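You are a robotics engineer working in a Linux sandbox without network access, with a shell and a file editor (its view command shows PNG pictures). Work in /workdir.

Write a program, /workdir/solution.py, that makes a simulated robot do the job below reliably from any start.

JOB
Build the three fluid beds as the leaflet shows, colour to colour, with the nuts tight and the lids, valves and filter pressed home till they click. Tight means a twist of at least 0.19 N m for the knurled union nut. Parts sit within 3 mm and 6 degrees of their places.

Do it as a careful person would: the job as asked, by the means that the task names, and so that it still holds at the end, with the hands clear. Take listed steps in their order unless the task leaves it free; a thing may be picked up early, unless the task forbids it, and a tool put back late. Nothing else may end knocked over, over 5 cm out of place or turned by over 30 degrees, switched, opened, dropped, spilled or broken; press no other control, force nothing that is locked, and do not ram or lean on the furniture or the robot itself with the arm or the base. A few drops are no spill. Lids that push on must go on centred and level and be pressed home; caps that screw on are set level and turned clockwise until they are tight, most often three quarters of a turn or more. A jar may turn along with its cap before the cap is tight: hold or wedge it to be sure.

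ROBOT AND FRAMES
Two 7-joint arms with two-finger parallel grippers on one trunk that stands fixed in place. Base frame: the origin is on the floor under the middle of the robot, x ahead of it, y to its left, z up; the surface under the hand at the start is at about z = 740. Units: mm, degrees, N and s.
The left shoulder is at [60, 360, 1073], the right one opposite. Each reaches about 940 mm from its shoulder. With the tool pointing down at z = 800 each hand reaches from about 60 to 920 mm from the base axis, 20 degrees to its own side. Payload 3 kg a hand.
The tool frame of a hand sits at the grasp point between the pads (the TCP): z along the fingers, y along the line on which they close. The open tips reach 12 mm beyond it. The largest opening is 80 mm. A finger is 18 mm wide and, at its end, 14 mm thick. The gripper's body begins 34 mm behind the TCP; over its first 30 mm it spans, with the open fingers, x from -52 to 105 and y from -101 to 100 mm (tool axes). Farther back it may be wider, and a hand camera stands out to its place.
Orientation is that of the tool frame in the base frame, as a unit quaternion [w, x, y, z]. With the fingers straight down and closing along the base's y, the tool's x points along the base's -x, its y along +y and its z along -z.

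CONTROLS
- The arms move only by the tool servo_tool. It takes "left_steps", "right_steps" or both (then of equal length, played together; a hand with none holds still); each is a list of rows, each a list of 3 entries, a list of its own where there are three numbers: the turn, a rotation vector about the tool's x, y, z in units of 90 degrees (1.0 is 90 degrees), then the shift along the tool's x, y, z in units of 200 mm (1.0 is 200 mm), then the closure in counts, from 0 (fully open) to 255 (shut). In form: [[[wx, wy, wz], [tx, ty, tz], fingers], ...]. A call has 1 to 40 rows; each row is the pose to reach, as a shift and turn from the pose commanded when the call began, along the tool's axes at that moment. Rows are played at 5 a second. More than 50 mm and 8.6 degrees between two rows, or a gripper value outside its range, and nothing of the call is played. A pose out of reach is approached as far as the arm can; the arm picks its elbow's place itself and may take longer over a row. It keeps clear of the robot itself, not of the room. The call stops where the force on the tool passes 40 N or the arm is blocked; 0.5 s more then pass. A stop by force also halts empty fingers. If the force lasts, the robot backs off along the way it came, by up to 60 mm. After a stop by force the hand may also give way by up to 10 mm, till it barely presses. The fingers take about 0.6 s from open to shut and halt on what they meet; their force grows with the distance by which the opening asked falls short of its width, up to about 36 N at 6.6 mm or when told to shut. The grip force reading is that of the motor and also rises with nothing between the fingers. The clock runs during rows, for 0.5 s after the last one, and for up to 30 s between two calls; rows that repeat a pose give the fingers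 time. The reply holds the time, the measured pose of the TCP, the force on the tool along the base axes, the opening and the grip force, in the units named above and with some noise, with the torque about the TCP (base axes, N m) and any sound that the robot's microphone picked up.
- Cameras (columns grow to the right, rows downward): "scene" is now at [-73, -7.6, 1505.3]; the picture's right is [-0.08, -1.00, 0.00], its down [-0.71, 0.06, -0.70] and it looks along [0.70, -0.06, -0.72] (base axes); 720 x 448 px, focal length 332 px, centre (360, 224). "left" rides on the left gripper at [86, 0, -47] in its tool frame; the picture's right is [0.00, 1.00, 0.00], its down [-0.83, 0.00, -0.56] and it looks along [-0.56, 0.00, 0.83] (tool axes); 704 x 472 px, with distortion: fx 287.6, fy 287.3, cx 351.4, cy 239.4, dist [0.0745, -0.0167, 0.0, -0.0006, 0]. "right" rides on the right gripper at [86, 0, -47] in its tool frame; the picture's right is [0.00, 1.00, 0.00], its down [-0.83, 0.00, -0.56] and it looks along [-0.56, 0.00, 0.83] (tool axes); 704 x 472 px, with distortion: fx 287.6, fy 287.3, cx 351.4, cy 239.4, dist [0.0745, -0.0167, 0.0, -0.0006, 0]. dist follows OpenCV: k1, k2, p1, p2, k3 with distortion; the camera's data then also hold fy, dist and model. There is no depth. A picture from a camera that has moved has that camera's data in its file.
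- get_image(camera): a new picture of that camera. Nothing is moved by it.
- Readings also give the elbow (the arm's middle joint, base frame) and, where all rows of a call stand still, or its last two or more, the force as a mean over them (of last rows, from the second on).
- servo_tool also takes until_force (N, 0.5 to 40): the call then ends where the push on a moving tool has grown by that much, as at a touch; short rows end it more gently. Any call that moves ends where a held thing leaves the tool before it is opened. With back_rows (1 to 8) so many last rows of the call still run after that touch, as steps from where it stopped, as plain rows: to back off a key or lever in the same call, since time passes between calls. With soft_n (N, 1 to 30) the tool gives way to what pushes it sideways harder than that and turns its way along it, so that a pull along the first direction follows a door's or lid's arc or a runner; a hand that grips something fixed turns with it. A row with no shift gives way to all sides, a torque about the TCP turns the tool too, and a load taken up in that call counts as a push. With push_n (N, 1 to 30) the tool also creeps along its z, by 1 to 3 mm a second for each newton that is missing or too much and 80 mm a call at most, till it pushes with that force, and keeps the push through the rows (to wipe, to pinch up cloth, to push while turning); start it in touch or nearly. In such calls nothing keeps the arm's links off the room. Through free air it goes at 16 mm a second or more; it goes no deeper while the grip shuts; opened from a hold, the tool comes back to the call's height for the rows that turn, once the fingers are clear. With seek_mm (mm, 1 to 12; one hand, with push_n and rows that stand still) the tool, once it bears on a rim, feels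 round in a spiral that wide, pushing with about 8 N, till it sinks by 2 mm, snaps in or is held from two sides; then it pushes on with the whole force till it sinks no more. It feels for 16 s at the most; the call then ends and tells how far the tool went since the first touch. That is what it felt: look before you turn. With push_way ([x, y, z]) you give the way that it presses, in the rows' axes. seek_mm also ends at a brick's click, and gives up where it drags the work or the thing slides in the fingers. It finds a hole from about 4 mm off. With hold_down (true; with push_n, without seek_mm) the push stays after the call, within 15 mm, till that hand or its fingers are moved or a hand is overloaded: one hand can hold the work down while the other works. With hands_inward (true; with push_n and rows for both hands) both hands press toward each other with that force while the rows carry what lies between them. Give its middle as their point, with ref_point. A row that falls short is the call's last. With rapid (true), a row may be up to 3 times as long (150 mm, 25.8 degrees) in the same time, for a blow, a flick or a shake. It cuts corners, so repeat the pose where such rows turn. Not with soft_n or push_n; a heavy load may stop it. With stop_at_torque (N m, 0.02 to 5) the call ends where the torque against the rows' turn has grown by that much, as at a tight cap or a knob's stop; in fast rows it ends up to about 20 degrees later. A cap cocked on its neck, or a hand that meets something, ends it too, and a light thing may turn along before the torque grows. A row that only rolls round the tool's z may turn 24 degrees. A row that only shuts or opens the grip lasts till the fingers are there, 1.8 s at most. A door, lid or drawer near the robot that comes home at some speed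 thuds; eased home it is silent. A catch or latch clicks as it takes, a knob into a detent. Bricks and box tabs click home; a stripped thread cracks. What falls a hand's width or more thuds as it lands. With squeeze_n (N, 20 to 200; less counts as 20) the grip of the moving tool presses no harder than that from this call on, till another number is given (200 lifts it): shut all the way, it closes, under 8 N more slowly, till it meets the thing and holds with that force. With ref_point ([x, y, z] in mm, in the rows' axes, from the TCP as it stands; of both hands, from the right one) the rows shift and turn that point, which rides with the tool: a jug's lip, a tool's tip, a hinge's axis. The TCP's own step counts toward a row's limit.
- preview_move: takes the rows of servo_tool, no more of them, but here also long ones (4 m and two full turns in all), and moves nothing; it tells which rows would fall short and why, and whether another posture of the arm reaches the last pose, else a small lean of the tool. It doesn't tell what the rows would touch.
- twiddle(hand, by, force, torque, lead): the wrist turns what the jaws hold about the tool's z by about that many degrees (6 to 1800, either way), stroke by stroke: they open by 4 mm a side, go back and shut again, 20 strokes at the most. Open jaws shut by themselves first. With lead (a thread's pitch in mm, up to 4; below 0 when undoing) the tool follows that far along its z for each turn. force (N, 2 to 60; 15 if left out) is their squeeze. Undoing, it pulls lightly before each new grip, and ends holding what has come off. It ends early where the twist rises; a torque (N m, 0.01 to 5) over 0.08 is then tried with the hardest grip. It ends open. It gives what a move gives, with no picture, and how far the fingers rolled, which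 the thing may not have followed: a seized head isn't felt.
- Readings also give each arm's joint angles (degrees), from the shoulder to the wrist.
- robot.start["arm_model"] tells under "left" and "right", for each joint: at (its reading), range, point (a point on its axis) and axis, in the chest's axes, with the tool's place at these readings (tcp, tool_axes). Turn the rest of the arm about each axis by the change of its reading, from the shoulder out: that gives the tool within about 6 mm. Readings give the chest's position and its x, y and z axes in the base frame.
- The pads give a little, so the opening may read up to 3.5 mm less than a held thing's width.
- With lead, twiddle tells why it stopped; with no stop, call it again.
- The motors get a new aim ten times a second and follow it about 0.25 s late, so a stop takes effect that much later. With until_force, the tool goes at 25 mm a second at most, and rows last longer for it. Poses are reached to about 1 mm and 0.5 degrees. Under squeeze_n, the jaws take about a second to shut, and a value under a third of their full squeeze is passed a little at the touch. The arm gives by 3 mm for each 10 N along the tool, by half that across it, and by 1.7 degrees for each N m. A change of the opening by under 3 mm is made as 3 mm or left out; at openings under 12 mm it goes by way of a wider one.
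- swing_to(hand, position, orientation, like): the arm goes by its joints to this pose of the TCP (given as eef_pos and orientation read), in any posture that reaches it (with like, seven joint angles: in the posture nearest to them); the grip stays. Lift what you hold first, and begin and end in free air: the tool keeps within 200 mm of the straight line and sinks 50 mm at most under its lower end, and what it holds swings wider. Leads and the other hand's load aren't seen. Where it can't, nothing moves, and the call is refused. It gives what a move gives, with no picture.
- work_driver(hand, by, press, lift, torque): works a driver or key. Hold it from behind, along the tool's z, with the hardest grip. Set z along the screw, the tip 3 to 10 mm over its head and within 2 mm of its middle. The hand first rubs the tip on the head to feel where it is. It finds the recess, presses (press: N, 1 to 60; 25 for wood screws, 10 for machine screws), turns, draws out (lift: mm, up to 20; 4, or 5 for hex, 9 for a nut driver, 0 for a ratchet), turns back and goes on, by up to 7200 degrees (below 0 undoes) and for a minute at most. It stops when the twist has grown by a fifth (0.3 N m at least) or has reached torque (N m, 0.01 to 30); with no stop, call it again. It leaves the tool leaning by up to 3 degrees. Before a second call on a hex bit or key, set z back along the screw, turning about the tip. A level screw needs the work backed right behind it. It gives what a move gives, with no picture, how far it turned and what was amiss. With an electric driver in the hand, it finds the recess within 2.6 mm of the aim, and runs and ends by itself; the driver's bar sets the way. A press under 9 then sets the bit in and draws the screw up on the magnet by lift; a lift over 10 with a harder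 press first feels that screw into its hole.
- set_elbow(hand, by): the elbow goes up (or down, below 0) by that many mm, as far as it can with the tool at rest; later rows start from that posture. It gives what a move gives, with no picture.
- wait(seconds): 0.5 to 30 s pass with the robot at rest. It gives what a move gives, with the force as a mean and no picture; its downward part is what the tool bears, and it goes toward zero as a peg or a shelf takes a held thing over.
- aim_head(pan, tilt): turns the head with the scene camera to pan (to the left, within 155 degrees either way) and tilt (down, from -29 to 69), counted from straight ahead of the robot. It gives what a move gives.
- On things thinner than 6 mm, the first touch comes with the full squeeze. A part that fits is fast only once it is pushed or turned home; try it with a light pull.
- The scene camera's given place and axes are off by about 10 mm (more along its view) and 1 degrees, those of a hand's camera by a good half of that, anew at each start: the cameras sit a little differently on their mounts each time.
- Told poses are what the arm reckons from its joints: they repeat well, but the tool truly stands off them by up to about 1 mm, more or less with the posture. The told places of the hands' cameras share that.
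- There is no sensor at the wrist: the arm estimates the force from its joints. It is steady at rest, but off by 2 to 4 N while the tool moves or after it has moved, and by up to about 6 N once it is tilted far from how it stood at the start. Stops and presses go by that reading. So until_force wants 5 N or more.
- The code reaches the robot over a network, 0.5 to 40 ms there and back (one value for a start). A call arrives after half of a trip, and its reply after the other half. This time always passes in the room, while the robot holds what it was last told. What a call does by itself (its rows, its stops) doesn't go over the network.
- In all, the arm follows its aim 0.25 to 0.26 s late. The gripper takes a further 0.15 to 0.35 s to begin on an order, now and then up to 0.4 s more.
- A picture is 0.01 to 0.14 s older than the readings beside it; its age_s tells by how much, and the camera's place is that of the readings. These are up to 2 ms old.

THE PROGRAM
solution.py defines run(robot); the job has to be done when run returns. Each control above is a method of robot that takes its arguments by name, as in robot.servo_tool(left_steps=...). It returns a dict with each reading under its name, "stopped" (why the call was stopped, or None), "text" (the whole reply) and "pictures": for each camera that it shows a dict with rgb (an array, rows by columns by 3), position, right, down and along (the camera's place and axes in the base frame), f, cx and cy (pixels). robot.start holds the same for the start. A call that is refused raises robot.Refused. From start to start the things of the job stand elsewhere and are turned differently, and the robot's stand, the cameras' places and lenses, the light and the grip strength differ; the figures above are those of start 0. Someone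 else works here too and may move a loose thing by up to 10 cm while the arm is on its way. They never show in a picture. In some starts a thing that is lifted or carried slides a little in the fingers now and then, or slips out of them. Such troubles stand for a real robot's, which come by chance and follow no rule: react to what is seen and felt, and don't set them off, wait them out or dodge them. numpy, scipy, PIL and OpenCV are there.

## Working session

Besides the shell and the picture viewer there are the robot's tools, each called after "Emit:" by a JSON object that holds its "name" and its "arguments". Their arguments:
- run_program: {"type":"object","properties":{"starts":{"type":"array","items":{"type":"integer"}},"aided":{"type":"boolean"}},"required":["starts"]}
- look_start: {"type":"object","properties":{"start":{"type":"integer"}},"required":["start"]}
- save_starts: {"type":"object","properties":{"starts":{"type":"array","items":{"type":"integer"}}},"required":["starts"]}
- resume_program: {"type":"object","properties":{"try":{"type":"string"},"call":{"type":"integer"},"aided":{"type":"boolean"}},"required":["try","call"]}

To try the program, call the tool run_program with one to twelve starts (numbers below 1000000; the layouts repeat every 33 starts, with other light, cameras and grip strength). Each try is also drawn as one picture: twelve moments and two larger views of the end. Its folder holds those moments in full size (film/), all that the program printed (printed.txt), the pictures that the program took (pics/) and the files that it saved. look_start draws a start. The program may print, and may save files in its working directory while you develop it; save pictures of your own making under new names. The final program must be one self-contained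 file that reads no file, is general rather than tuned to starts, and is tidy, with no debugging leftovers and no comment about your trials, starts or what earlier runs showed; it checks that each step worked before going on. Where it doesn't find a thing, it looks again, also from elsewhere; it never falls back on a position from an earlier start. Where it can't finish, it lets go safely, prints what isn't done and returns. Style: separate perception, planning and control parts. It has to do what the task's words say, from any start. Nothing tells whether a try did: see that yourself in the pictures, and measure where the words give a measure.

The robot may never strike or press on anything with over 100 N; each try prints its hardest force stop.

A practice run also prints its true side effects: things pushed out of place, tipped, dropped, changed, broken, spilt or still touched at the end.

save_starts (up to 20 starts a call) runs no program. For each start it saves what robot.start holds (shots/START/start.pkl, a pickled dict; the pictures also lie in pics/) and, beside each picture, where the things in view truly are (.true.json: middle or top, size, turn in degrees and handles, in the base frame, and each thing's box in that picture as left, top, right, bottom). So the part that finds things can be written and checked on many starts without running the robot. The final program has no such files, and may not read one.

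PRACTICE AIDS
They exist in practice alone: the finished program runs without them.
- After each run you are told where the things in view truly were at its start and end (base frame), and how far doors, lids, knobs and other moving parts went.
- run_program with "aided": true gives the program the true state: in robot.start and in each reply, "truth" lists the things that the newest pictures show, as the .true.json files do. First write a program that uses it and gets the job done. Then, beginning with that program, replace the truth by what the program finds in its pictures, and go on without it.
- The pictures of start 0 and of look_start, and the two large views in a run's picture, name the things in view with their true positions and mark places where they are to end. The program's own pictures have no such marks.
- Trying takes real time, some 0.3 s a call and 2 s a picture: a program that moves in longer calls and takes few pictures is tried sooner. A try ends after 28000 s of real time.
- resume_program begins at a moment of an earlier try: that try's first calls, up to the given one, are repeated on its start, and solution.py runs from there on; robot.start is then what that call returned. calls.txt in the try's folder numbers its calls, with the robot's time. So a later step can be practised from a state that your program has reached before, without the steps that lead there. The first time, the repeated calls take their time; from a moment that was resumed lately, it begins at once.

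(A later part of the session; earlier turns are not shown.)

```bash
cd /workdir/dev; cat src/b2_colour.py src/d_manifold.py
```

```text
# ======================================================================================
# Perception: colours
# ======================================================================================

def ramp(x, zero, one):
    return np.clip((x - zero) / np.float32(one - zero), 0, 1)


def hues(view):
    """Redness, blueness and lightness against the table's wood, which cancels cast and exposure."""
    if "hues" not in view.cache:
        logs = np.log(cv2.GaussianBlur(view.rgb.astype(np.float32), (0, 0), 0.8) + 6)
        maps = np.stack([logs[..., 0] - logs[..., 1], logs[..., 2] - logs[..., 1], logs.max(2)])
        samples = maps[:, ::6, ::6].reshape(3, -1)
        wood = np.array([0.24, -0.41, 4.8])
        for radius in (0.2, 0.12, 0.1):
            near = (np.hypot(*(samples[:2] - wood[:2, None])) < radius) & (samples[2] > wood[2] - 0.8)
            if near.sum() > 50:
                wood = np.median(samples[:, near], 1)
        view.cache["hues"] = maps - wood.astype(np.float32)[:, None, None]
    return view.cache["hues"]


def _neutral(red, blue):
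    return ramp(blue - red, 0.17, 0.3) * ramp(np.hypot(red + 0.2, blue - 0.35), 0.42, 0.28)


COLOUR_RULES = {
    "wood": lambda r, b, l: ramp(np.hypot(1.6 * r, b + 0.02), 0.26, 0.16) * ramp(l, -1.3, -0.9),
    "cream": lambda r, b, l: ramp(b - r, 0.13, 0.24) * ramp(np.hypot(r + 0.16, b - 0.27), 0.36, 0.24)
    * ramp(l, -0.5, -0.25),
    "white": lambda r, b, l: ramp(b - r, 0.1, 0.22) * ramp(np.hypot(r + 0.16, b - 0.27), 0.4, 0.28)
    * ramp(l, -0.75, -0.45),
    "grey": lambda r, b, l: _neutral(r, b) * ramp(l, 0.0, -0.2) * ramp(l, -1.45, -1.1),
    "black": lambda r, b, l: ramp(b - r, 0.05, 0.2) * ramp(np.hypot(r + 0.2, b - 0.35), 0.55, 0.4)
    * ramp(l, -0.7, -1.0),
    "purple": lambda r, b, l: ramp(b, 0.55, 0.75) * ramp(r, -0.2, -0.05) * ramp(r, 0.6, 0.45),
    "green": lambda r, b, l: ramp(r, -0.35, -0.5) * ramp(b, 0.05, -0.15),
    "orange": lambda r, b, l: ramp(r, 0.3, 0.42) * ramp(r, 0.95, 0.8) * ramp(b, -0.15, -0.3),
    "red": lambda r, b, l: ramp(r, 0.4, 0.6) * ramp(b, -0.18, -0.03) * ramp(b, 0.7, 0.55),
    "blue": lambda r, b, l: ramp(b, 0.58, 0.75) * ramp(r, -0.25, -0.38),
    "brass": lambda r, b, l: ramp(b + r, -0.12, -0.25) * ramp(np.abs(r), 0.25, 0.15),
}


def likeness(view, colour):
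    """For each pixel, from 0 to 1, how much it looks like this colour."""
    if colour not in view.cache:
        view.cache[colour] = COLOUR_RULES[colour](*hues(view)).astype(np.float16)
    return view.cache[colour]


# ======================================================================================
# Perception: the manifold, which is also the cameras' calibration target
# ======================================================================================

def plate_corners(margin=0.0, z=0.0):
    (x0, x1), (y0, y1) = PLATE_X, PLATE_Y
    return np.array([[x0 - margin, y0 - margin, z], [x1 + margin, y0 - margin, z],
                     [x1 + margin, y1 + margin, z], [x0 - margin, y1 + margin, z]])


def plate_border(margin=0.0, count=30):
    corners = plate_corners(margin)
    share = np.linspace(0.05, 0.95, count)[:, None]
    sides = list(zip(corners, np.roll(corners, -1, 0)))
    return (np.vstack([a + (b - a) * share for a, b in sides]),
            np.vstack([np.tile(unit(b - a), (count, 1)) for a, b in sides]))


def best_frame(score, around, span, step, yaws):
    """The level frame near `around` that gets the highest score(origins, rotation)."""
    xs, ys = (np.arange(-s, s + 0.1, step) for s in span)
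    origins = around + np.array([[x, y, 0.0] for x in xs for y in ys])
    scores = np.array([score(origins[:, None], turn(UP, yaw)) for yaw in yaws])
    i, j = np.unravel_index(scores.argmax(), scores.shape)
    return Frame(origins[j], float(yaws[i])), float(scores[i, j])


def spot_manifold(view):
    """Rough frame of the manifold in a wide view: a dark plate with three coloured collars."""
    (x0, _), (y0, y1) = PLATE_X, PLATE_Y
    inside = np.array([[x, y, 0] for x in (x0 + 8, x0 + 35) for y in np.linspace(y0 + 8, y1 - 8, 12)]
                      + [[x, y, 0] for x in (-20, 5, 30) for y in (y0 + 8, y0 + 35)])
    outside = plate_border(22, 8)[0]
    collars = np.vstack([circle(np.array([0, y, 0]), 31, 16)[0][5:12] for y in SOCKET_Y])
    dark = np.maximum(likeness(view, "grey"), likeness(view, "black"))
    vivid = np.max([likeness(view, colour) for colour in BED_COLOURS], 0)

    def score(origins, rotation):
        def mean(image, points):
            return view.lookup(image, view.project(origins + points @ rotation.T)).mean(1)
        return mean(dark, inside) - mean(dark, outside) + mean(vivid, collars)

    centre = np.array([640.0, 0.0, TABLE_Z + PLATE_HEIGHT])
    frame, merit = best_frame(score, centre, (240, 420), 6, np.arange(-30, 31, 5))
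    return frame if merit > 0.7 else None


def find_holes(view, frame, span, yaw_span):
    """Pixels of the plate's four holes, sought as one pattern near `frame`; None if it isn't there."""
    grey = cv2.GaussianBlur(np.log(view.tone).mean(2), (0, 0), 1.0)
    cores = np.array([circle(centre, 0.4 * radius, 4)[0] for centre, radius in HOLES])
    rims = np.array([circle(centre, radius + 4, 8)[0] for centre, radius in HOLES])

    def contrast(origins, rotation, which):
        def values(points):
            return view.lookup(grey, view.project(origins + points[which] @ rotation.T))
        return values(rims).min(1) - values(cores).mean(1)

    def score(origins, rotation):
        return np.mean([np.clip(contrast(origins, rotation, k), -0.1, 0.5) for k in range(4)], 0)

    yaws = frame.yaw + np.arange(-yaw_span, yaw_span + 0.1, 1.0)
    found, merit = best_frame(score, frame.origin, (span, span), 2, yaws)
    if merit < 0.1:
        return None
    pixels = []
    for k, (centre, _) in enumerate(HOLES):
        own, depth = best_frame(lambda o, r: contrast(o, r, k), found.origin, (8, 8), 0.5, [found.yaw])
        point = own.to_base(centre)
        pixels.append(view.project(point) if depth > 0.15 and view.sees(point) else [np.nan] * 2)
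    return np.array(pixels) if np.isfinite(pixels).all(1).sum() >= 3 else None


def frame_from_holes(view, pixels, z):
    seen = np.isfinite(pixels).all(1)
    found, model = view.ground(pixels[seen], z), np.array([centre for centre, _ in HOLES])[seen]
    a, b = model - model.mean(0), found - found.mean(0)
    yaw = float(np.degrees(np.arctan2(np.cross(a, b)[:, 2].sum(), (a * b).sum())))
    return Frame(found.mean(0) - turn(UP, yaw) @ model.mean(0), yaw)


class Manifold:
    """The plate with its sockets and whatever has been fitted, as one arm reckons its place."""

    def __init__(self, frame, fitted=()):
        self.frame = frame
        self.plate = Block(frame, PLATE_X, PLATE_Y)
        self.table = frame.origin[2] - PLATE_HEIGHT
        sockets = [Body("socket", np.array([0, y, SOCKET_HEIGHT])) for y in SOCKET_Y]
        self.bodies = [replace(body, centre=frame.to_base(body.centre)) for body in sockets + list(fitted)
                       if body.kind not in ("disc", "ring")]

    def distance(self, points):
        return np.min([solid.distance(points) for solid in [self.plate] + self.bodies], 0)

    def hides(self, points, eye):
        below = self.frame.origin[2] - points[..., 2:]
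        rise = (eye - points) * below / np.maximum(eye[2] - points[..., 2:], below + 1e-3)
        hidden = (below[..., 0] > 0.5) & (np.minimum(self.plate.beyond(points + rise),
                                                     self.plate.beyond(points + rise / 2)) < 1)
        for body in self.bodies:
            near = unit(points - eye) @ unit(body.centre - eye) > np.cos(45 / np.linalg.norm(body.centre - eye))
            hidden[near] |= body.hides(points[near], eye)
        return hidden

    def outline(self, eye):
        curves = [circle(centre, radius, 20) for centre, radius in HOLES] + [plate_border()]
        for y in SOCKET_Y:
            curves += [circle(np.array([0, y, 0]), COLLAR_RADIUS, 40)]
            curves += [circle(np.array([0, y, SOCKET_HEIGHT]), r, 40) for r in SHAPES["socket"][0][2:4]]
        points = self.frame.to_base(np.vstack([c[0] for c in curves]))
        tangents = np.vstack([c[1] for c in curves]) @ turn(UP, self.frame.yaw).T
        shown = ~self.hides(points, eye)
        return points[shown], tangents[shown]


def calibrate(views, holes, frame):
    """Fits the manifold's frame and one hand camera's mount to views from several sides.

    Gives both and the share of the outline that then lies on an edge.
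    """
    frame, mount = replace(frame), np.zeros(6)
    weight = 1 / np.r_[[100.0] * 3, 1.0, [20.0] * 3, [0.04] * 3] ** 2

    def hole_offsets(view, pixels):
        seen = np.isfinite(pixels).all(1)
        points = frame.to_base([centre for centre, _ in HOLES])[seen]
        here = view.project(points)
        gain = np.stack([(view.project(points + 0.1 * e) - here) * 10 for e in np.eye(3)], -1)
        return np.repeat(points, 2, 0), (pixels[seen] - here).ravel(), gain.reshape(-1, 3)

    def edge_offsets(view, reach):
        points, tangents = Manifold(frame).outline(view.place)
        offset, gain, clarity = view.find_edges(points, tangents, reach)
        return points[clarity > 0], offset[clarity > 0], gain[clarity > 0]

    for reach, scale in [(0, 20), (0, 6), (0, 3), (4, 2), (3, 1.2), (2, 0.8), (2, 0.6), (2, 0.6)]:
        rows, offsets = [], []
        for view, pixels in zip(views, holes):
            view.remount(mount)
            points, offset, gain = edge_offsets(view, reach) if reach else hole_offsets(view, pixels)
            rows.append(np.column_stack([gain, np.cross(points - frame.origin, gain)[:, 2], -gain @ view.axes,
                                         -np.cross(points - view.place, gain) @ view.axes]))
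            offsets.append(offset)
        offsets = np.concatenate(offsets)
        step = robust_step(np.vstack(rows), offsets, scale, weight * (1 if reach else 9),
                           np.r_[np.zeros(4), -mount])
        frame = Frame(frame.origin + step[:3], frame.yaw + float(np.degrees(step[3])))
        mount = mount + step[4:]
    for view in views:
        view.remount(mount)
    return frame, mount, float(np.mean(np.abs(offsets) < 0.8))


def refit_frame(view, frame, fitted, screens, near):
    """The manifold's frame as one close view shows it round a point; this cancels the arm's own error there."""
    start = frame
    for reach in (4, 3, 2, 2):
        points, tangents = Manifold(frame, fitted).outline(view.place)
        use = unhidden(view, points, screens) & (np.linalg.norm(points - near, axis=1) < 135)
        if use.sum() < 30:
            return start
        offset, gain, clarity = view.find_edges(points[use], tangents[use], reach)
        good = clarity > 0
        step = robust_step(gain[good], offset[good], 0.3 * reach, np.full(3, 3.0), start.origin - frame.origin)
        frame = Frame(frame.origin + step, frame.yaw)
    return frame


def collar_colours(views, frame):
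    """The colour round each socket, in the order of SOCKET_Y."""
    votes = np.zeros((3, 3))
    for view in views:
        for i, y in enumerate(SOCKET_Y):
            pixels = view.project(frame.to_base(circle(np.array([0, y, 0]), 32, 24)[0]))
            votes[i] += [view.lookup(likeness(view, colour), pixels).mean() for colour in BED_COLOURS]
    order = max(permutations(range(3)), key=lambda p: votes[range(3), p].sum())
    return [BED_COLOURS[k] for k in order]
```

```bash
cd /workdir/dev; cat src/e_parts.py src/f_reach.py
```

```text
# ======================================================================================
# Perception: the parts and what else is on the table
# ======================================================================================

# How a part shows in a map of its key colour: height, inner and outer radius, weight of the surround.
SPOTS = {"lid": (15, 0, 22, 0.8), "tube": (33, 0, 22, 0), "nut": (15, 20, 30, 0.8), "disc": (7, 0, 22, 0.8),
         "filter": (15, 0, 28, 0), "valve": (7, 0, 8, 0.8), "ring": (7, 16, 23, 0.8)}
FAIR_MERIT, SURE_MERIT = 0.5, 0.62


class Map:
    """A patch of the table seen from above."""

    def __init__(self, low, high, cell):
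        self.low, self.cell = np.array(low[:2], float), cell
        xs, ys = (np.arange(low[i], high[i], cell) for i in range(2))
        self.points = np.stack(np.broadcast_arrays(xs[:, None], ys[None], 0.0), -1)

    def index(self, points):
        cells = np.clip(np.rint((points[..., :2] - self.low) / self.cell), 0, np.array(self.points.shape[:2]) - 1)
        return cells[..., 0].astype(int), cells[..., 1].astype(int)

    def blend(self, views, heights, images_of, manifold):
        """Means of several images of each view over a surface, in favour of near and steep views."""
        points = self.points + np.multiply.outer(heights, UP)
        total, weights = 0.0, 1e-3
        for view in views:
            pixels, sight = view.project(points), view.place - points
            seen = view.lookup(view.clear, pixels) > 0
            seen[seen] = ~manifold.hides(points[seen], view.place)
            weight = seen * (300 * sight[..., 2] / (sight ** 2).sum(-1)) ** 3
            total = total + weight * np.array([view.lookup(image, pixels) for image in images_of(view)])
            weights = weights + weight
        return (total / weights).astype(np.float32)


def unhidden(view, points, screens):
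    return view.sees(points) & ~np.any([screen.hides(points, view.place) for screen in screens], 0)


def colour_match(view, body, screens, shifts=np.zeros((1, 3))):
    """How well the part's colours fill its shape and end at its outline, for each shift of it.

    Also gives how fully the part and its key colour show, from 0 to 1.
    """
    sight = unit(body.centre - view.place)
    u, v = Body("", body.centre, sight).across()
    steps = np.linspace(-1, 1, 37) * (max(body.extent(way) for way in (u, v, -u, -v)) + 5)
    rays = unit(body.centre - view.place + steps[:, None, None] * u + steps[None, :, None] * v)
    depth, layer = body.hits(view.place, rays)
    solid = np.isfinite(depth)
    points = view.place + rays * np.where(solid, depth, np.linalg.norm(body.centre - view.place))[..., None]
    shown, pixels = unhidden(view, points, screens), view.project(points)
    halo = shown & ~solid & (cv2.dilate(solid.astype(np.uint8), np.ones((5, 5), np.uint8)) > 0)
    moves = (view.project(body.centre + shifts) - view.project(body.centre))[:, None]
    total, key, weights, share = np.zeros(len(shifts)), np.zeros(len(shifts)), 1e-9, 0.0
    for colour in {entry[4] for entry in body.layers}:
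        patch = shown & np.isin(layer, [i for i, entry in enumerate(body.layers) if entry[4] == colour])
        if patch.any() and halo.any():
            image, weight = likeness(view, body.paint(colour)), np.sqrt(patch.sum())
            inside, outside = (view.lookup(image, pixels[area] + moves).mean(1, dtype=float)
                               for area in (patch, halo))
            total, weights = total + weight * (inside - outside), weights + weight
            if colour == KEY_COLOUR[body.kind]:
                key, share = inside - outside, min((shown & solid).sum() / solid.sum(), 7 * patch.sum() / solid.sum())
    return np.minimum(total / weights, 3 * key), float(share)


def mean_match(views, body, screens, shifts=np.zeros((1, 3))):
    matches, shares = zip(*(colour_match(view, body, screens, shifts) for view in views))
    return np.dot(shares, matches) / max(sum(shares), 0.3)


def fit_body(views, body, screens, slack, reaches=(5, 3, 2, 2)):
    """Lays a part's outline on the pictures' edges.

    `slack` is how far it may be off sideways, in height and in tilt. Gives the fitted part, and for
    each point of its outline that shows, the clarity of the nearest edge and its distance in pixels.
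    """
    start = body
    weight = 1 / np.r_[slack[0], slack[0], slack[1], np.radians([slack[2]] * 2)] ** 2
    for reach in reaches:
        found, pivots = [np.zeros((0, 7))], np.array(body.across())
        for view in views:
            points, tangents = body.outline(view.place, 1.2 if body.radius < 15 else 2.5)
            shown = unhidden(view, points, screens)
            if shown.any():
                offset, gain, clarity = view.find_edges(points[shown], tangents[shown], reach)
                tilting = np.cross(points[shown] - body.centre, gain) @ pivots.T
                found.append(np.column_stack([gain, tilting, offset, clarity]))
        rows, (offsets, clarity) = np.vstack(found)[:, :5], np.vstack(found).T[5:]
        if len(rows) < 15:
            return body, np.zeros(1), np.zeros(1)
        trust = np.sqrt(clarity)
        step = robust_step(rows * trust[:, None], offsets * trust, 0.3 * reach * (trust + 1e-6), weight,
                           np.r_[start.centre - body.centre, pivots @ np.cross(body.axis, start.axis)])
        body = replace(body, centre=body.centre + step[:3],
                       axis=Rotation.from_rotvec(step[3:] @ pivots).apply(body.axis))
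    return body, clarity, np.abs(offsets - rows @ step)


def resting_axes(kind):
    """The ways in which a part can rest; valves and the filter are upright only in the rack."""
    lying = [direction(azimuth, LYING_SLOPE.get(kind, 0.0)) for azimuth in range(0, 360, 20)]
    return [UP] if kind in ("disc", "ring") else [UP, -UP] + lying


def key_offset(kind):
    """Where along its axis a part shows its key colour."""
    return float(np.mean([layer[:2] for layer in SHAPES[kind] if layer[4] == KEY_COLOUR[kind]]))


def best_views(views, point, manifold, slanting):
    """The three nearest views that show the place round this point, steeply or at a slant."""
    probes = circle(point, 18, 8)[0]

    def worth(view):
        sight = view.place - point
        angle = min(sight[2], 2 * np.hypot(*sight[:2])) if slanting else sight[2]
        return unhidden(view, probes, [manifold]).mean() ** 2 * angle / (sight @ sight)

    return sorted((view for view in views if worth(view) > 0), key=worth, reverse=True)[:3]


def colour_spots(patch, image, kind):
    """Places where a blended colour map looks like this kind of part, the likeliest first."""
    _, inner, outer, contrast = SPOTS[kind]
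    steps = np.arange(-18, 19) * patch.cell
    radial = np.hypot(steps[:, None], steps[None])
    core = (radial >= inner) & (radial <= outer)
    around = ~core & (radial < outer + 8)
    response = cv2.filter2D(image, -1, core / core.sum() - contrast * around / around.sum())
    response = cv2.GaussianBlur(response, (0, 0), 0.5 if contrast else 3.0)
    peaks = np.argwhere((response >= maximum_filter(response, 13)) & (response > 0.05))
    return [patch.points[i, j] for i, j in sorted(peaks, key=lambda ij: -response[tuple(ij)])]


def refine(views, body, manifold):
    """Fits a part that rests near the given pose; gives it and its merit from 0 to 1."""
    body, clarity, misses = fit_body(views, body, [manifold], (20.0, 1.0, 3.0 if body.radius > 15 else 15.0))
    on_edges = np.mean((clarity > 0) & (misses < 1))
    return body, float(np.sqrt(on_edges * max(mean_match(views, body, [manifold])[0], 0.25 * on_edges)))


def best_fit(view, guesses, screens, slack):
    """Fits guesses at a part's pose to one close view, in favour of the first; None if the part isn't there."""
    fits = []
    for guess in guesses:
        body, clarity, misses = fit_body([view], guess, screens, slack, (8, 6, 4, 3, 2, 2))
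        match = mean_match([view], body, screens)[0]
        if match > 0.1 and np.mean((clarity > 0) & (misses < 1)) > 0.35:
            fits.append((np.mean(clarity * np.exp(-misses ** 2)) * match * (1.12 if guess is guesses[0] else 1), body))
    return max(fits, key=lambda fit: fit[0], default=(0, None))[1]


def examine(views, kind, colour, spot, floor_at, manifold):
    """The pose of a part that best explains a spot of colour, and its merit."""
    views = best_views(views, at_height(spot, floor_at(spot) + 8), manifold, slanting=kind == "tube")
    if not views:
        return None, 0.0
    steps = np.linspace(-1, 1, 15) * (28 if kind == "tube" else 14)
    shifts = grid_points(steps, steps, [0])
    guesses = []
    for floor in set(floor_at(spot + shifts)):
        for axis in resting_axes(kind):
            body = Body(kind, spot - key_offset(kind) * axis, axis, colour).resting_on(floor)
            if body.radius < 15 and axis[2] > 0.9:
                body.centre -= STUB_LENGTH * UP
            match = mean_match(views, body, [manifold], shifts) * (floor_at(body.centre + shifts) == floor)
            guesses.append((match.max(), replace(body, centre=body.centre + shifts[match.argmax()])))
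    guesses = sorted(guesses, key=lambda guess: -guess[0])[:2]
    return max((refine(views, body, manifold) for _, body in guesses), key=lambda result: result[1])


def find_parts(views, patch, manifold, floor_at, wanted, known):
    """Looks for the wanted parts, counted by (kind, colour), apart from those that are known."""
    found = []

    def taken(kind, place):
        return any(flat_distance(place, other.centre) < 0.8 * other.radius + 8
                   and (other.kind == kind or "ring" not in (kind, other.kind) or other.radius > 23)
                   for other in found + known + manifold.bodies)

    maps = {}
    for height in {SPOTS[kind][0] for kind, _ in wanted}:
        names = [(kind, colour) for kind, colour in wanted if SPOTS[kind][0] == height]
        maps.update(zip(names, patch.blend(
            views, floor_at(patch.points) + height,
            lambda view: [likeness(view, colour or KEY_COLOUR[kind]) for kind, colour in names], manifold)))
    for kind, colour in sorted(wanted, key=lambda name: list(SPOTS).index(name[0])):
        count, fair = wanted[kind, colour], []
        spots = [spot for spot in colour_spots(patch, maps[kind, colour], kind) if not taken(kind, spot)]
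        for spot in spots[:count + 8]:
            body, merit = examine(views, kind, colour, spot, floor_at, manifold)
            if merit > FAIR_MERIT and all(flat_distance(body.centre, b.centre) > 12 for b, _ in fair):
                fair.append((body, merit))
            if sum(merit > SURE_MERIT for _, merit in fair) >= count:
                break
        fair = [body for body, _ in sorted(fair, key=lambda result: -result[1]) if not taken(kind, body.centre)]
        found += fair[:count]
    return found


def find_held(view, held, pose):
    """How a part sits in the tool's frame, where it may have slid or swung; None if it is gone."""
    pads, slides = np.array([0.0, 0.0, 6.0]), grid_points(range(-8, 9, 2), [0], range(-4, 13, 2))
    guesses = []
    for swing in range(-40, 41, 10):
        pivot = turn([0, 1, 0], swing)
        swung = held.carried(pads - pivot @ pads, pivot)
        match = colour_match(view, swung.carried(*pose), [], slides @ pose[1].T)[0]
        match -= 0.005 * np.linalg.norm(slides, axis=1)
        guesses.append((match.max(), replace(swung, centre=swung.centre + slides[match.argmax()])))
    sight = unit(held.centre - CAMERA_PLACE)
    guesses = [held] + [replace(body, centre=body.centre + depth * sight) for depth in (-4, 0, 4)
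                        for _, body in sorted(guesses, key=lambda guess: -guess[0])[:3]]
    seen = best_fit(view, [body.carried(*pose) for body in guesses], [], (1.0, 1.0, 3.0))
    if seen is None:
        return None
    seen = seen.held_by(*pose)
    # What little differs from the grasp is as likely the picture's error as the grasp's.
    if np.abs(seen.centre - held.centre).max() < 2 and angle_between(seen.axis, held.axis) < 3:
        seen.centre += (held.centre - seen.centre) * [0.5, 0, 0.5]
        seen.axis = unit(seen.axis + 2 * held.axis)
    return replace(seen, axis=centred(seen).axis)


def find_seated(view, seat, manifold):
    """The part in a seat, which may stand too high or cocked there; None if the seat is empty."""
    place = manifold.frame.to_base(seat.centre)
    guesses = [replace(seat, centre=place + rise * UP) for rise in (0, 3, 6, 9, 12, 16, 20)]
    return best_fit(view, guesses, [manifold], (0.1, 5.0, 3.0))


def find_rack(views, manifold):
    """The valve rack, told from the table's wood by its row of holes; None if it isn't there."""
    frame = Frame(at_height(manifold.frame.origin, manifold.table + RACK_HEIGHT), manifold.frame.yaw)
    pattern = np.array([[0, y, 0] for y in RACK_HOLE_Y])
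    for span, cell, yaws in ((360, 2.5, np.arange(-90, 90, 3)), (5, 0.5, np.arange(-3, 3.1, 0.25))):
        patch = Map(frame.origin - span - 90, frame.origin + span + 90, max(cell, 1.0))
        _, blue, light = patch.blend(views, frame.origin[2], hues, manifold)
        size = round(10 / patch.cell)
        rim = cv2.circle(np.zeros((2 * size + 1,) * 2, np.uint8), (size, size), size, 1)
        holes = np.clip(cv2.erode(light, rim) - light, 0, 0.5) * (cv2.dilate(blue, rim) < 0.12)
        holes = cv2.GaussianBlur(holes, (0, 0), 3 / patch.cell)

        def score(origins, rotation):
            return holes[patch.index(origins + pattern @ rotation.T)].mean(1)

        frame, merit = best_frame(score, frame.origin, (span, span), cell, frame.yaw + yaws)
    return Block(frame, RACK_X, RACK_Y) if merit > 0.15 else None


class Clutter:
    """All else on the table, such as the leaflet: the space through which no view sees bare wood."""

    CELL, TALLEST = 4.0, 280.0

    def __init__(self, views, low, high, table, known):
        self.patch, self.table = Map(low, high, self.CELL), table
        self.ground = self.patch.points + table * UP
        free = self._empty(views, self.ground).astype(np.uint8)
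        top = cv2.fillConvexPoly(np.zeros_like(free), cv2.convexHull(cv2.findNonZero(free)), 1)
        self.to_edge = distance_transform_edt(np.pad(top, 1))[1:-1, 1:-1] * self.CELL
        unknown = np.min([solid.distance(self.ground) for solid in known], 0) > 8
        covered = binary_opening((free == 0) & unknown & (self.to_edge > 40), np.ones((2, 2)))
        self.heights = covered * self.TALLEST
        self.carve(views)

    @staticmethod
    def _empty(views, points):
        for view in views:
            if "bare" not in view.cache:
                wood = cv2.erode((likeness(view, "wood") > 0.4) * view.clear, np.ones((7, 7)))
                view.cache["bare"] = cv2.dilate(wood, np.ones((5, 5))) > 0
        return np.any([view.lookup(view.cache["bare"], view.project(points)) & (points[..., 2] < view.place[2] - 40)
                       for view in views], 0)

    def carve(self, views):
        """Takes away what these views show to be empty."""
        for height in np.arange(0, self.TALLEST, 12):
            taller = self.heights > height
            self.heights[taller] = np.where(self._empty(views, self.ground[taller] + height * UP),
                                            height, self.heights[taller])
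        solid = self.heights[..., None] > np.arange(0, self.TALLEST + 50, self.CELL)
        solid[0, 0, 0] = True
        self.field = ((distance_transform_edt(~solid) - 1) * self.CELL).astype(np.float32)

    def distance(self, points):
        level = np.clip(np.rint((points[..., 2] - self.table) / self.CELL), 0, self.field.shape[2] - 1)
        return self.field[self.patch.index(points) + (level.astype(int),)]


class Bench:
    """What is known of the table. Each arm has its own frame for the manifold, since each errs in its own way."""

    EXTENT = np.array([[-380.0, -660.0, 0.0], [400.0, 580.0, 0.0]])

    def __init__(self, frames, seats, views):
        self.frames, self.seats = frames, seats
        self.fitted, self.loose = [], []
        manifold = self.manifold()
        self.low, self.high = manifold.frame.origin + self.EXTENT
        self.rack = find_rack(views, manifold)
        self.search(views)
        self.clutter = Clutter(views, self.low, self.high, manifold.table, self.blocks() + self.loose)

    def manifold(self, side=None, fitted=None):
        frames = [self.frames[side]] if side else list(self.frames.values())
        frame = Frame(np.mean([f.origin for f in frames], 0), float(np.mean([f.yaw for f in frames])))
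        return Manifold(frame, self.fitted if fitted is None else fitted)

    def blocks(self, side=None):
        return [self.manifold(side).plate] + ([self.rack] if self.rack else [])

    def fixtures(self, side, fitted=None):
        return self.blocks(side) + self.manifold(side, fitted).bodies + [self.clutter]

    def floor_at(self, points, side=None):
        floor = np.full(np.shape(points)[:-1], self.manifold(side).table)
        for block in self.blocks(side):
            floor = np.where(block.beyond(points) < 0, block.frame.origin[2], floor)
        return floor

    def open_seats(self):
        return [seat for seat in self.seats if not any(
            body.kind == seat.kind and flat_distance(body.centre, seat.centre) < 1 for body in self.fitted)]

    def missing(self):
        return (Counter((seat.kind, seat.colour) for seat in self.seats)
                - Counter((body.kind, body.colour) for body in self.fitted + self.loose))

    def search(self, views, side=None):
        """Forgets the parts that are no longer in their places, and looks for all that are missing."""
        manifold = self.manifold(side)
        self.loose = [part for part in self.loose if not self.is_gone(part, views[-1], manifold)]
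        if self.missing():
            self.loose += find_parts(views, Map(self.low, self.high, 3.0), manifold,
                                     lambda points: self.floor_at(points, side), self.missing(), self.loose)

    def is_gone(self, part, view, manifold):
        if np.linalg.norm(part.centre - view.place) > 380 or not view.sees(part.centre):
            return False
        screens = [manifold] + [other for other in self.loose if other is not part]
        match, share = colour_match(view, part, screens, grid_points([-2, 0, 2], [-2, 0, 2], [0]))
        return share > 0.6 and match.max() < 0.12

    def measure(self, part, views, side):
        """Brings a part's pose up to date from close views; raises Trouble if it isn't there."""
        self.search(views[-1:], side)
        if part in self.loose:
            better, merit = refine(views, part, self.manifold(side))
            if merit > 0.36:
                part.centre, part.axis = better.centre, UP.copy() if better.tilt < 5 else better.axis
                return
            self.loose.remove(part)
        raise Trouble(f"the {part} is no longer where it was")
# ======================================================================================
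# Planning: reach
# ======================================================================================

TOOL_DOWN = np.diag([-1.0, 1.0, -1.0])


def tool_rotation(yaw=0.0, lean=0.0):
    """Fingers down and closing level. A positive lean lowers the camera's side of the hand."""
    return turn(UP, yaw) @ turn([0, 1, 0], -lean) @ TOOL_DOWN


def tool_yaw(rotation):
    return heading(rotation[:, 1]) - 90.0


class Reach:
    """One arm's kinematics."""

    WRIST_BEHIND, WRIST_ASIDE = 207.0, 88.0
    STRETCH = (300.0, 712.0)
    ROLL = (-192.0, 80.0)

    def __init__(self, start, side):
        model, chest = start["arm_model"][side], np.array(start["chest position"], float)
        self.sign = 1.0 if side == "left" else -1.0
        self.rest = np.array(model["at"], float)
        self.low, self.high = np.array(model["range"], float).T
        self.points, self.axes = np.array(model["point"]) + chest, unit(model["axis"])
        self.tcp, self.tool = np.array(model["tcp"]) + chest, np.array(model["tool_axes"]).T
        self.shoulder = self.points[0]

    def roll(self, position, yaw):
        """About the last joint's angle at this yaw."""
        return wrap(self.sign * (yaw - heading(position - self.shoulder)) + 45.0) - 45.0

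    def unwound_yaw(self, position, rotation):
        """The yaw, counted so that a steady change of it never passes the last joint's stop."""
        return heading(position - self.shoulder) + self.sign * self.roll(position, tool_yaw(rotation))

    def stretch(self, position, rotation):
        along = rotation[:, 2]
        arm = position - self.WRIST_BEHIND * along - self.shoulder
        return float(np.linalg.norm(arm - self.WRIST_ASIDE * unit(arm - along * (arm @ along))))

    def allows(self, position, rotation, spare=0.0):
        return (self.STRETCH[0] + spare < self.stretch(position, rotation) < self.STRETCH[1] - spare
                and self.ROLL[0] + spare / 2 < self.roll(position, tool_yaw(rotation)) < self.ROLL[1] - spare / 2)

    def between(self, start, end, pace, spin):
        """Poses from `start` on to `end`, at most `pace` mm and `spin` degrees apart."""
        (p0, r0), (p1, r1) = start, end
        yaw0, yaw1 = self.unwound_yaw(p0, r0), self.unwound_yaw(p1, r1)
        lean0 = turn(UP, -yaw0) @ r0
        change = Rotation.from_matrix(turn(UP, -yaw1) @ r1 @ lean0.T).as_rotvec()
        angle = np.hypot(yaw1 - yaw0, np.degrees(np.linalg.norm(change)))
        count = max(1, int(np.ceil(max(np.linalg.norm(p1 - p0) / pace, angle / spin))))
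        return [(p0 + (p1 - p0) * s,
                 turn(UP, yaw0 + (yaw1 - yaw0) * s) @ Rotation.from_rotvec(change * s).as_matrix() @ lean0)
                for s in np.arange(1, count + 1) / count]

    def forward(self, joints):
        steps = Rotation.from_rotvec(self.axes * np.radians(joints - self.rest)[:, None]).as_matrix()
        rotation, shift = np.eye(3), np.zeros(3)
        points, axes = np.zeros((7, 3)), np.zeros((7, 3))
        for i in range(7):
            points[i], axes[i] = rotation @ self.points[i] + shift, rotation @ self.axes[i]
            rotation = rotation @ steps[i]
            shift = points[i] - rotation @ self.points[i]
        return rotation @ self.tcp + shift, rotation @ self.tool, points, axes

    def posture(self, position, rotation, seed=None):
        """Joint angles for a pose, elbow high and far from the stops, and the least margin left."""
        if seed is None:
            seed = [-self.sign * heading(position - self.shoulder), 30, 0, 100, 0, 45,
                    self.roll(position, tool_yaw(rotation))]
        joints = np.array(seed, float)
        for remaining in range(70, 0, -1):
            tcp, tool, points, axes = self.forward(joints)
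            error = np.r_[position - tcp, 200 * Rotation.from_matrix(rotation @ tool.T).as_rotvec()]
            jacobian = np.vstack([np.cross(axes, tcp - points).T, 200 * axes.T])
            step = np.degrees(jacobian.T @ np.linalg.solve(jacobian @ jacobian.T + 100 * np.eye(6), error))
            if remaining > 5:
                wish = 30 * (np.exp((self.low - joints) / 20) - np.exp((joints - self.high) / 20))
                wish[[2, 4]] -= 0.1 * joints[[2, 4]]
                free = np.linalg.svd(jacobian)[2][-1]
                step += free * np.clip(free @ wish, -6, 6)
            joints += step * min(1.0, 15 / max(np.abs(step).max(), 1e-9))
        margin = float(np.minimum(joints - self.low, self.high - joints).min())
        return joints, (margin if np.linalg.norm(error) < 2 else -90.0)
```

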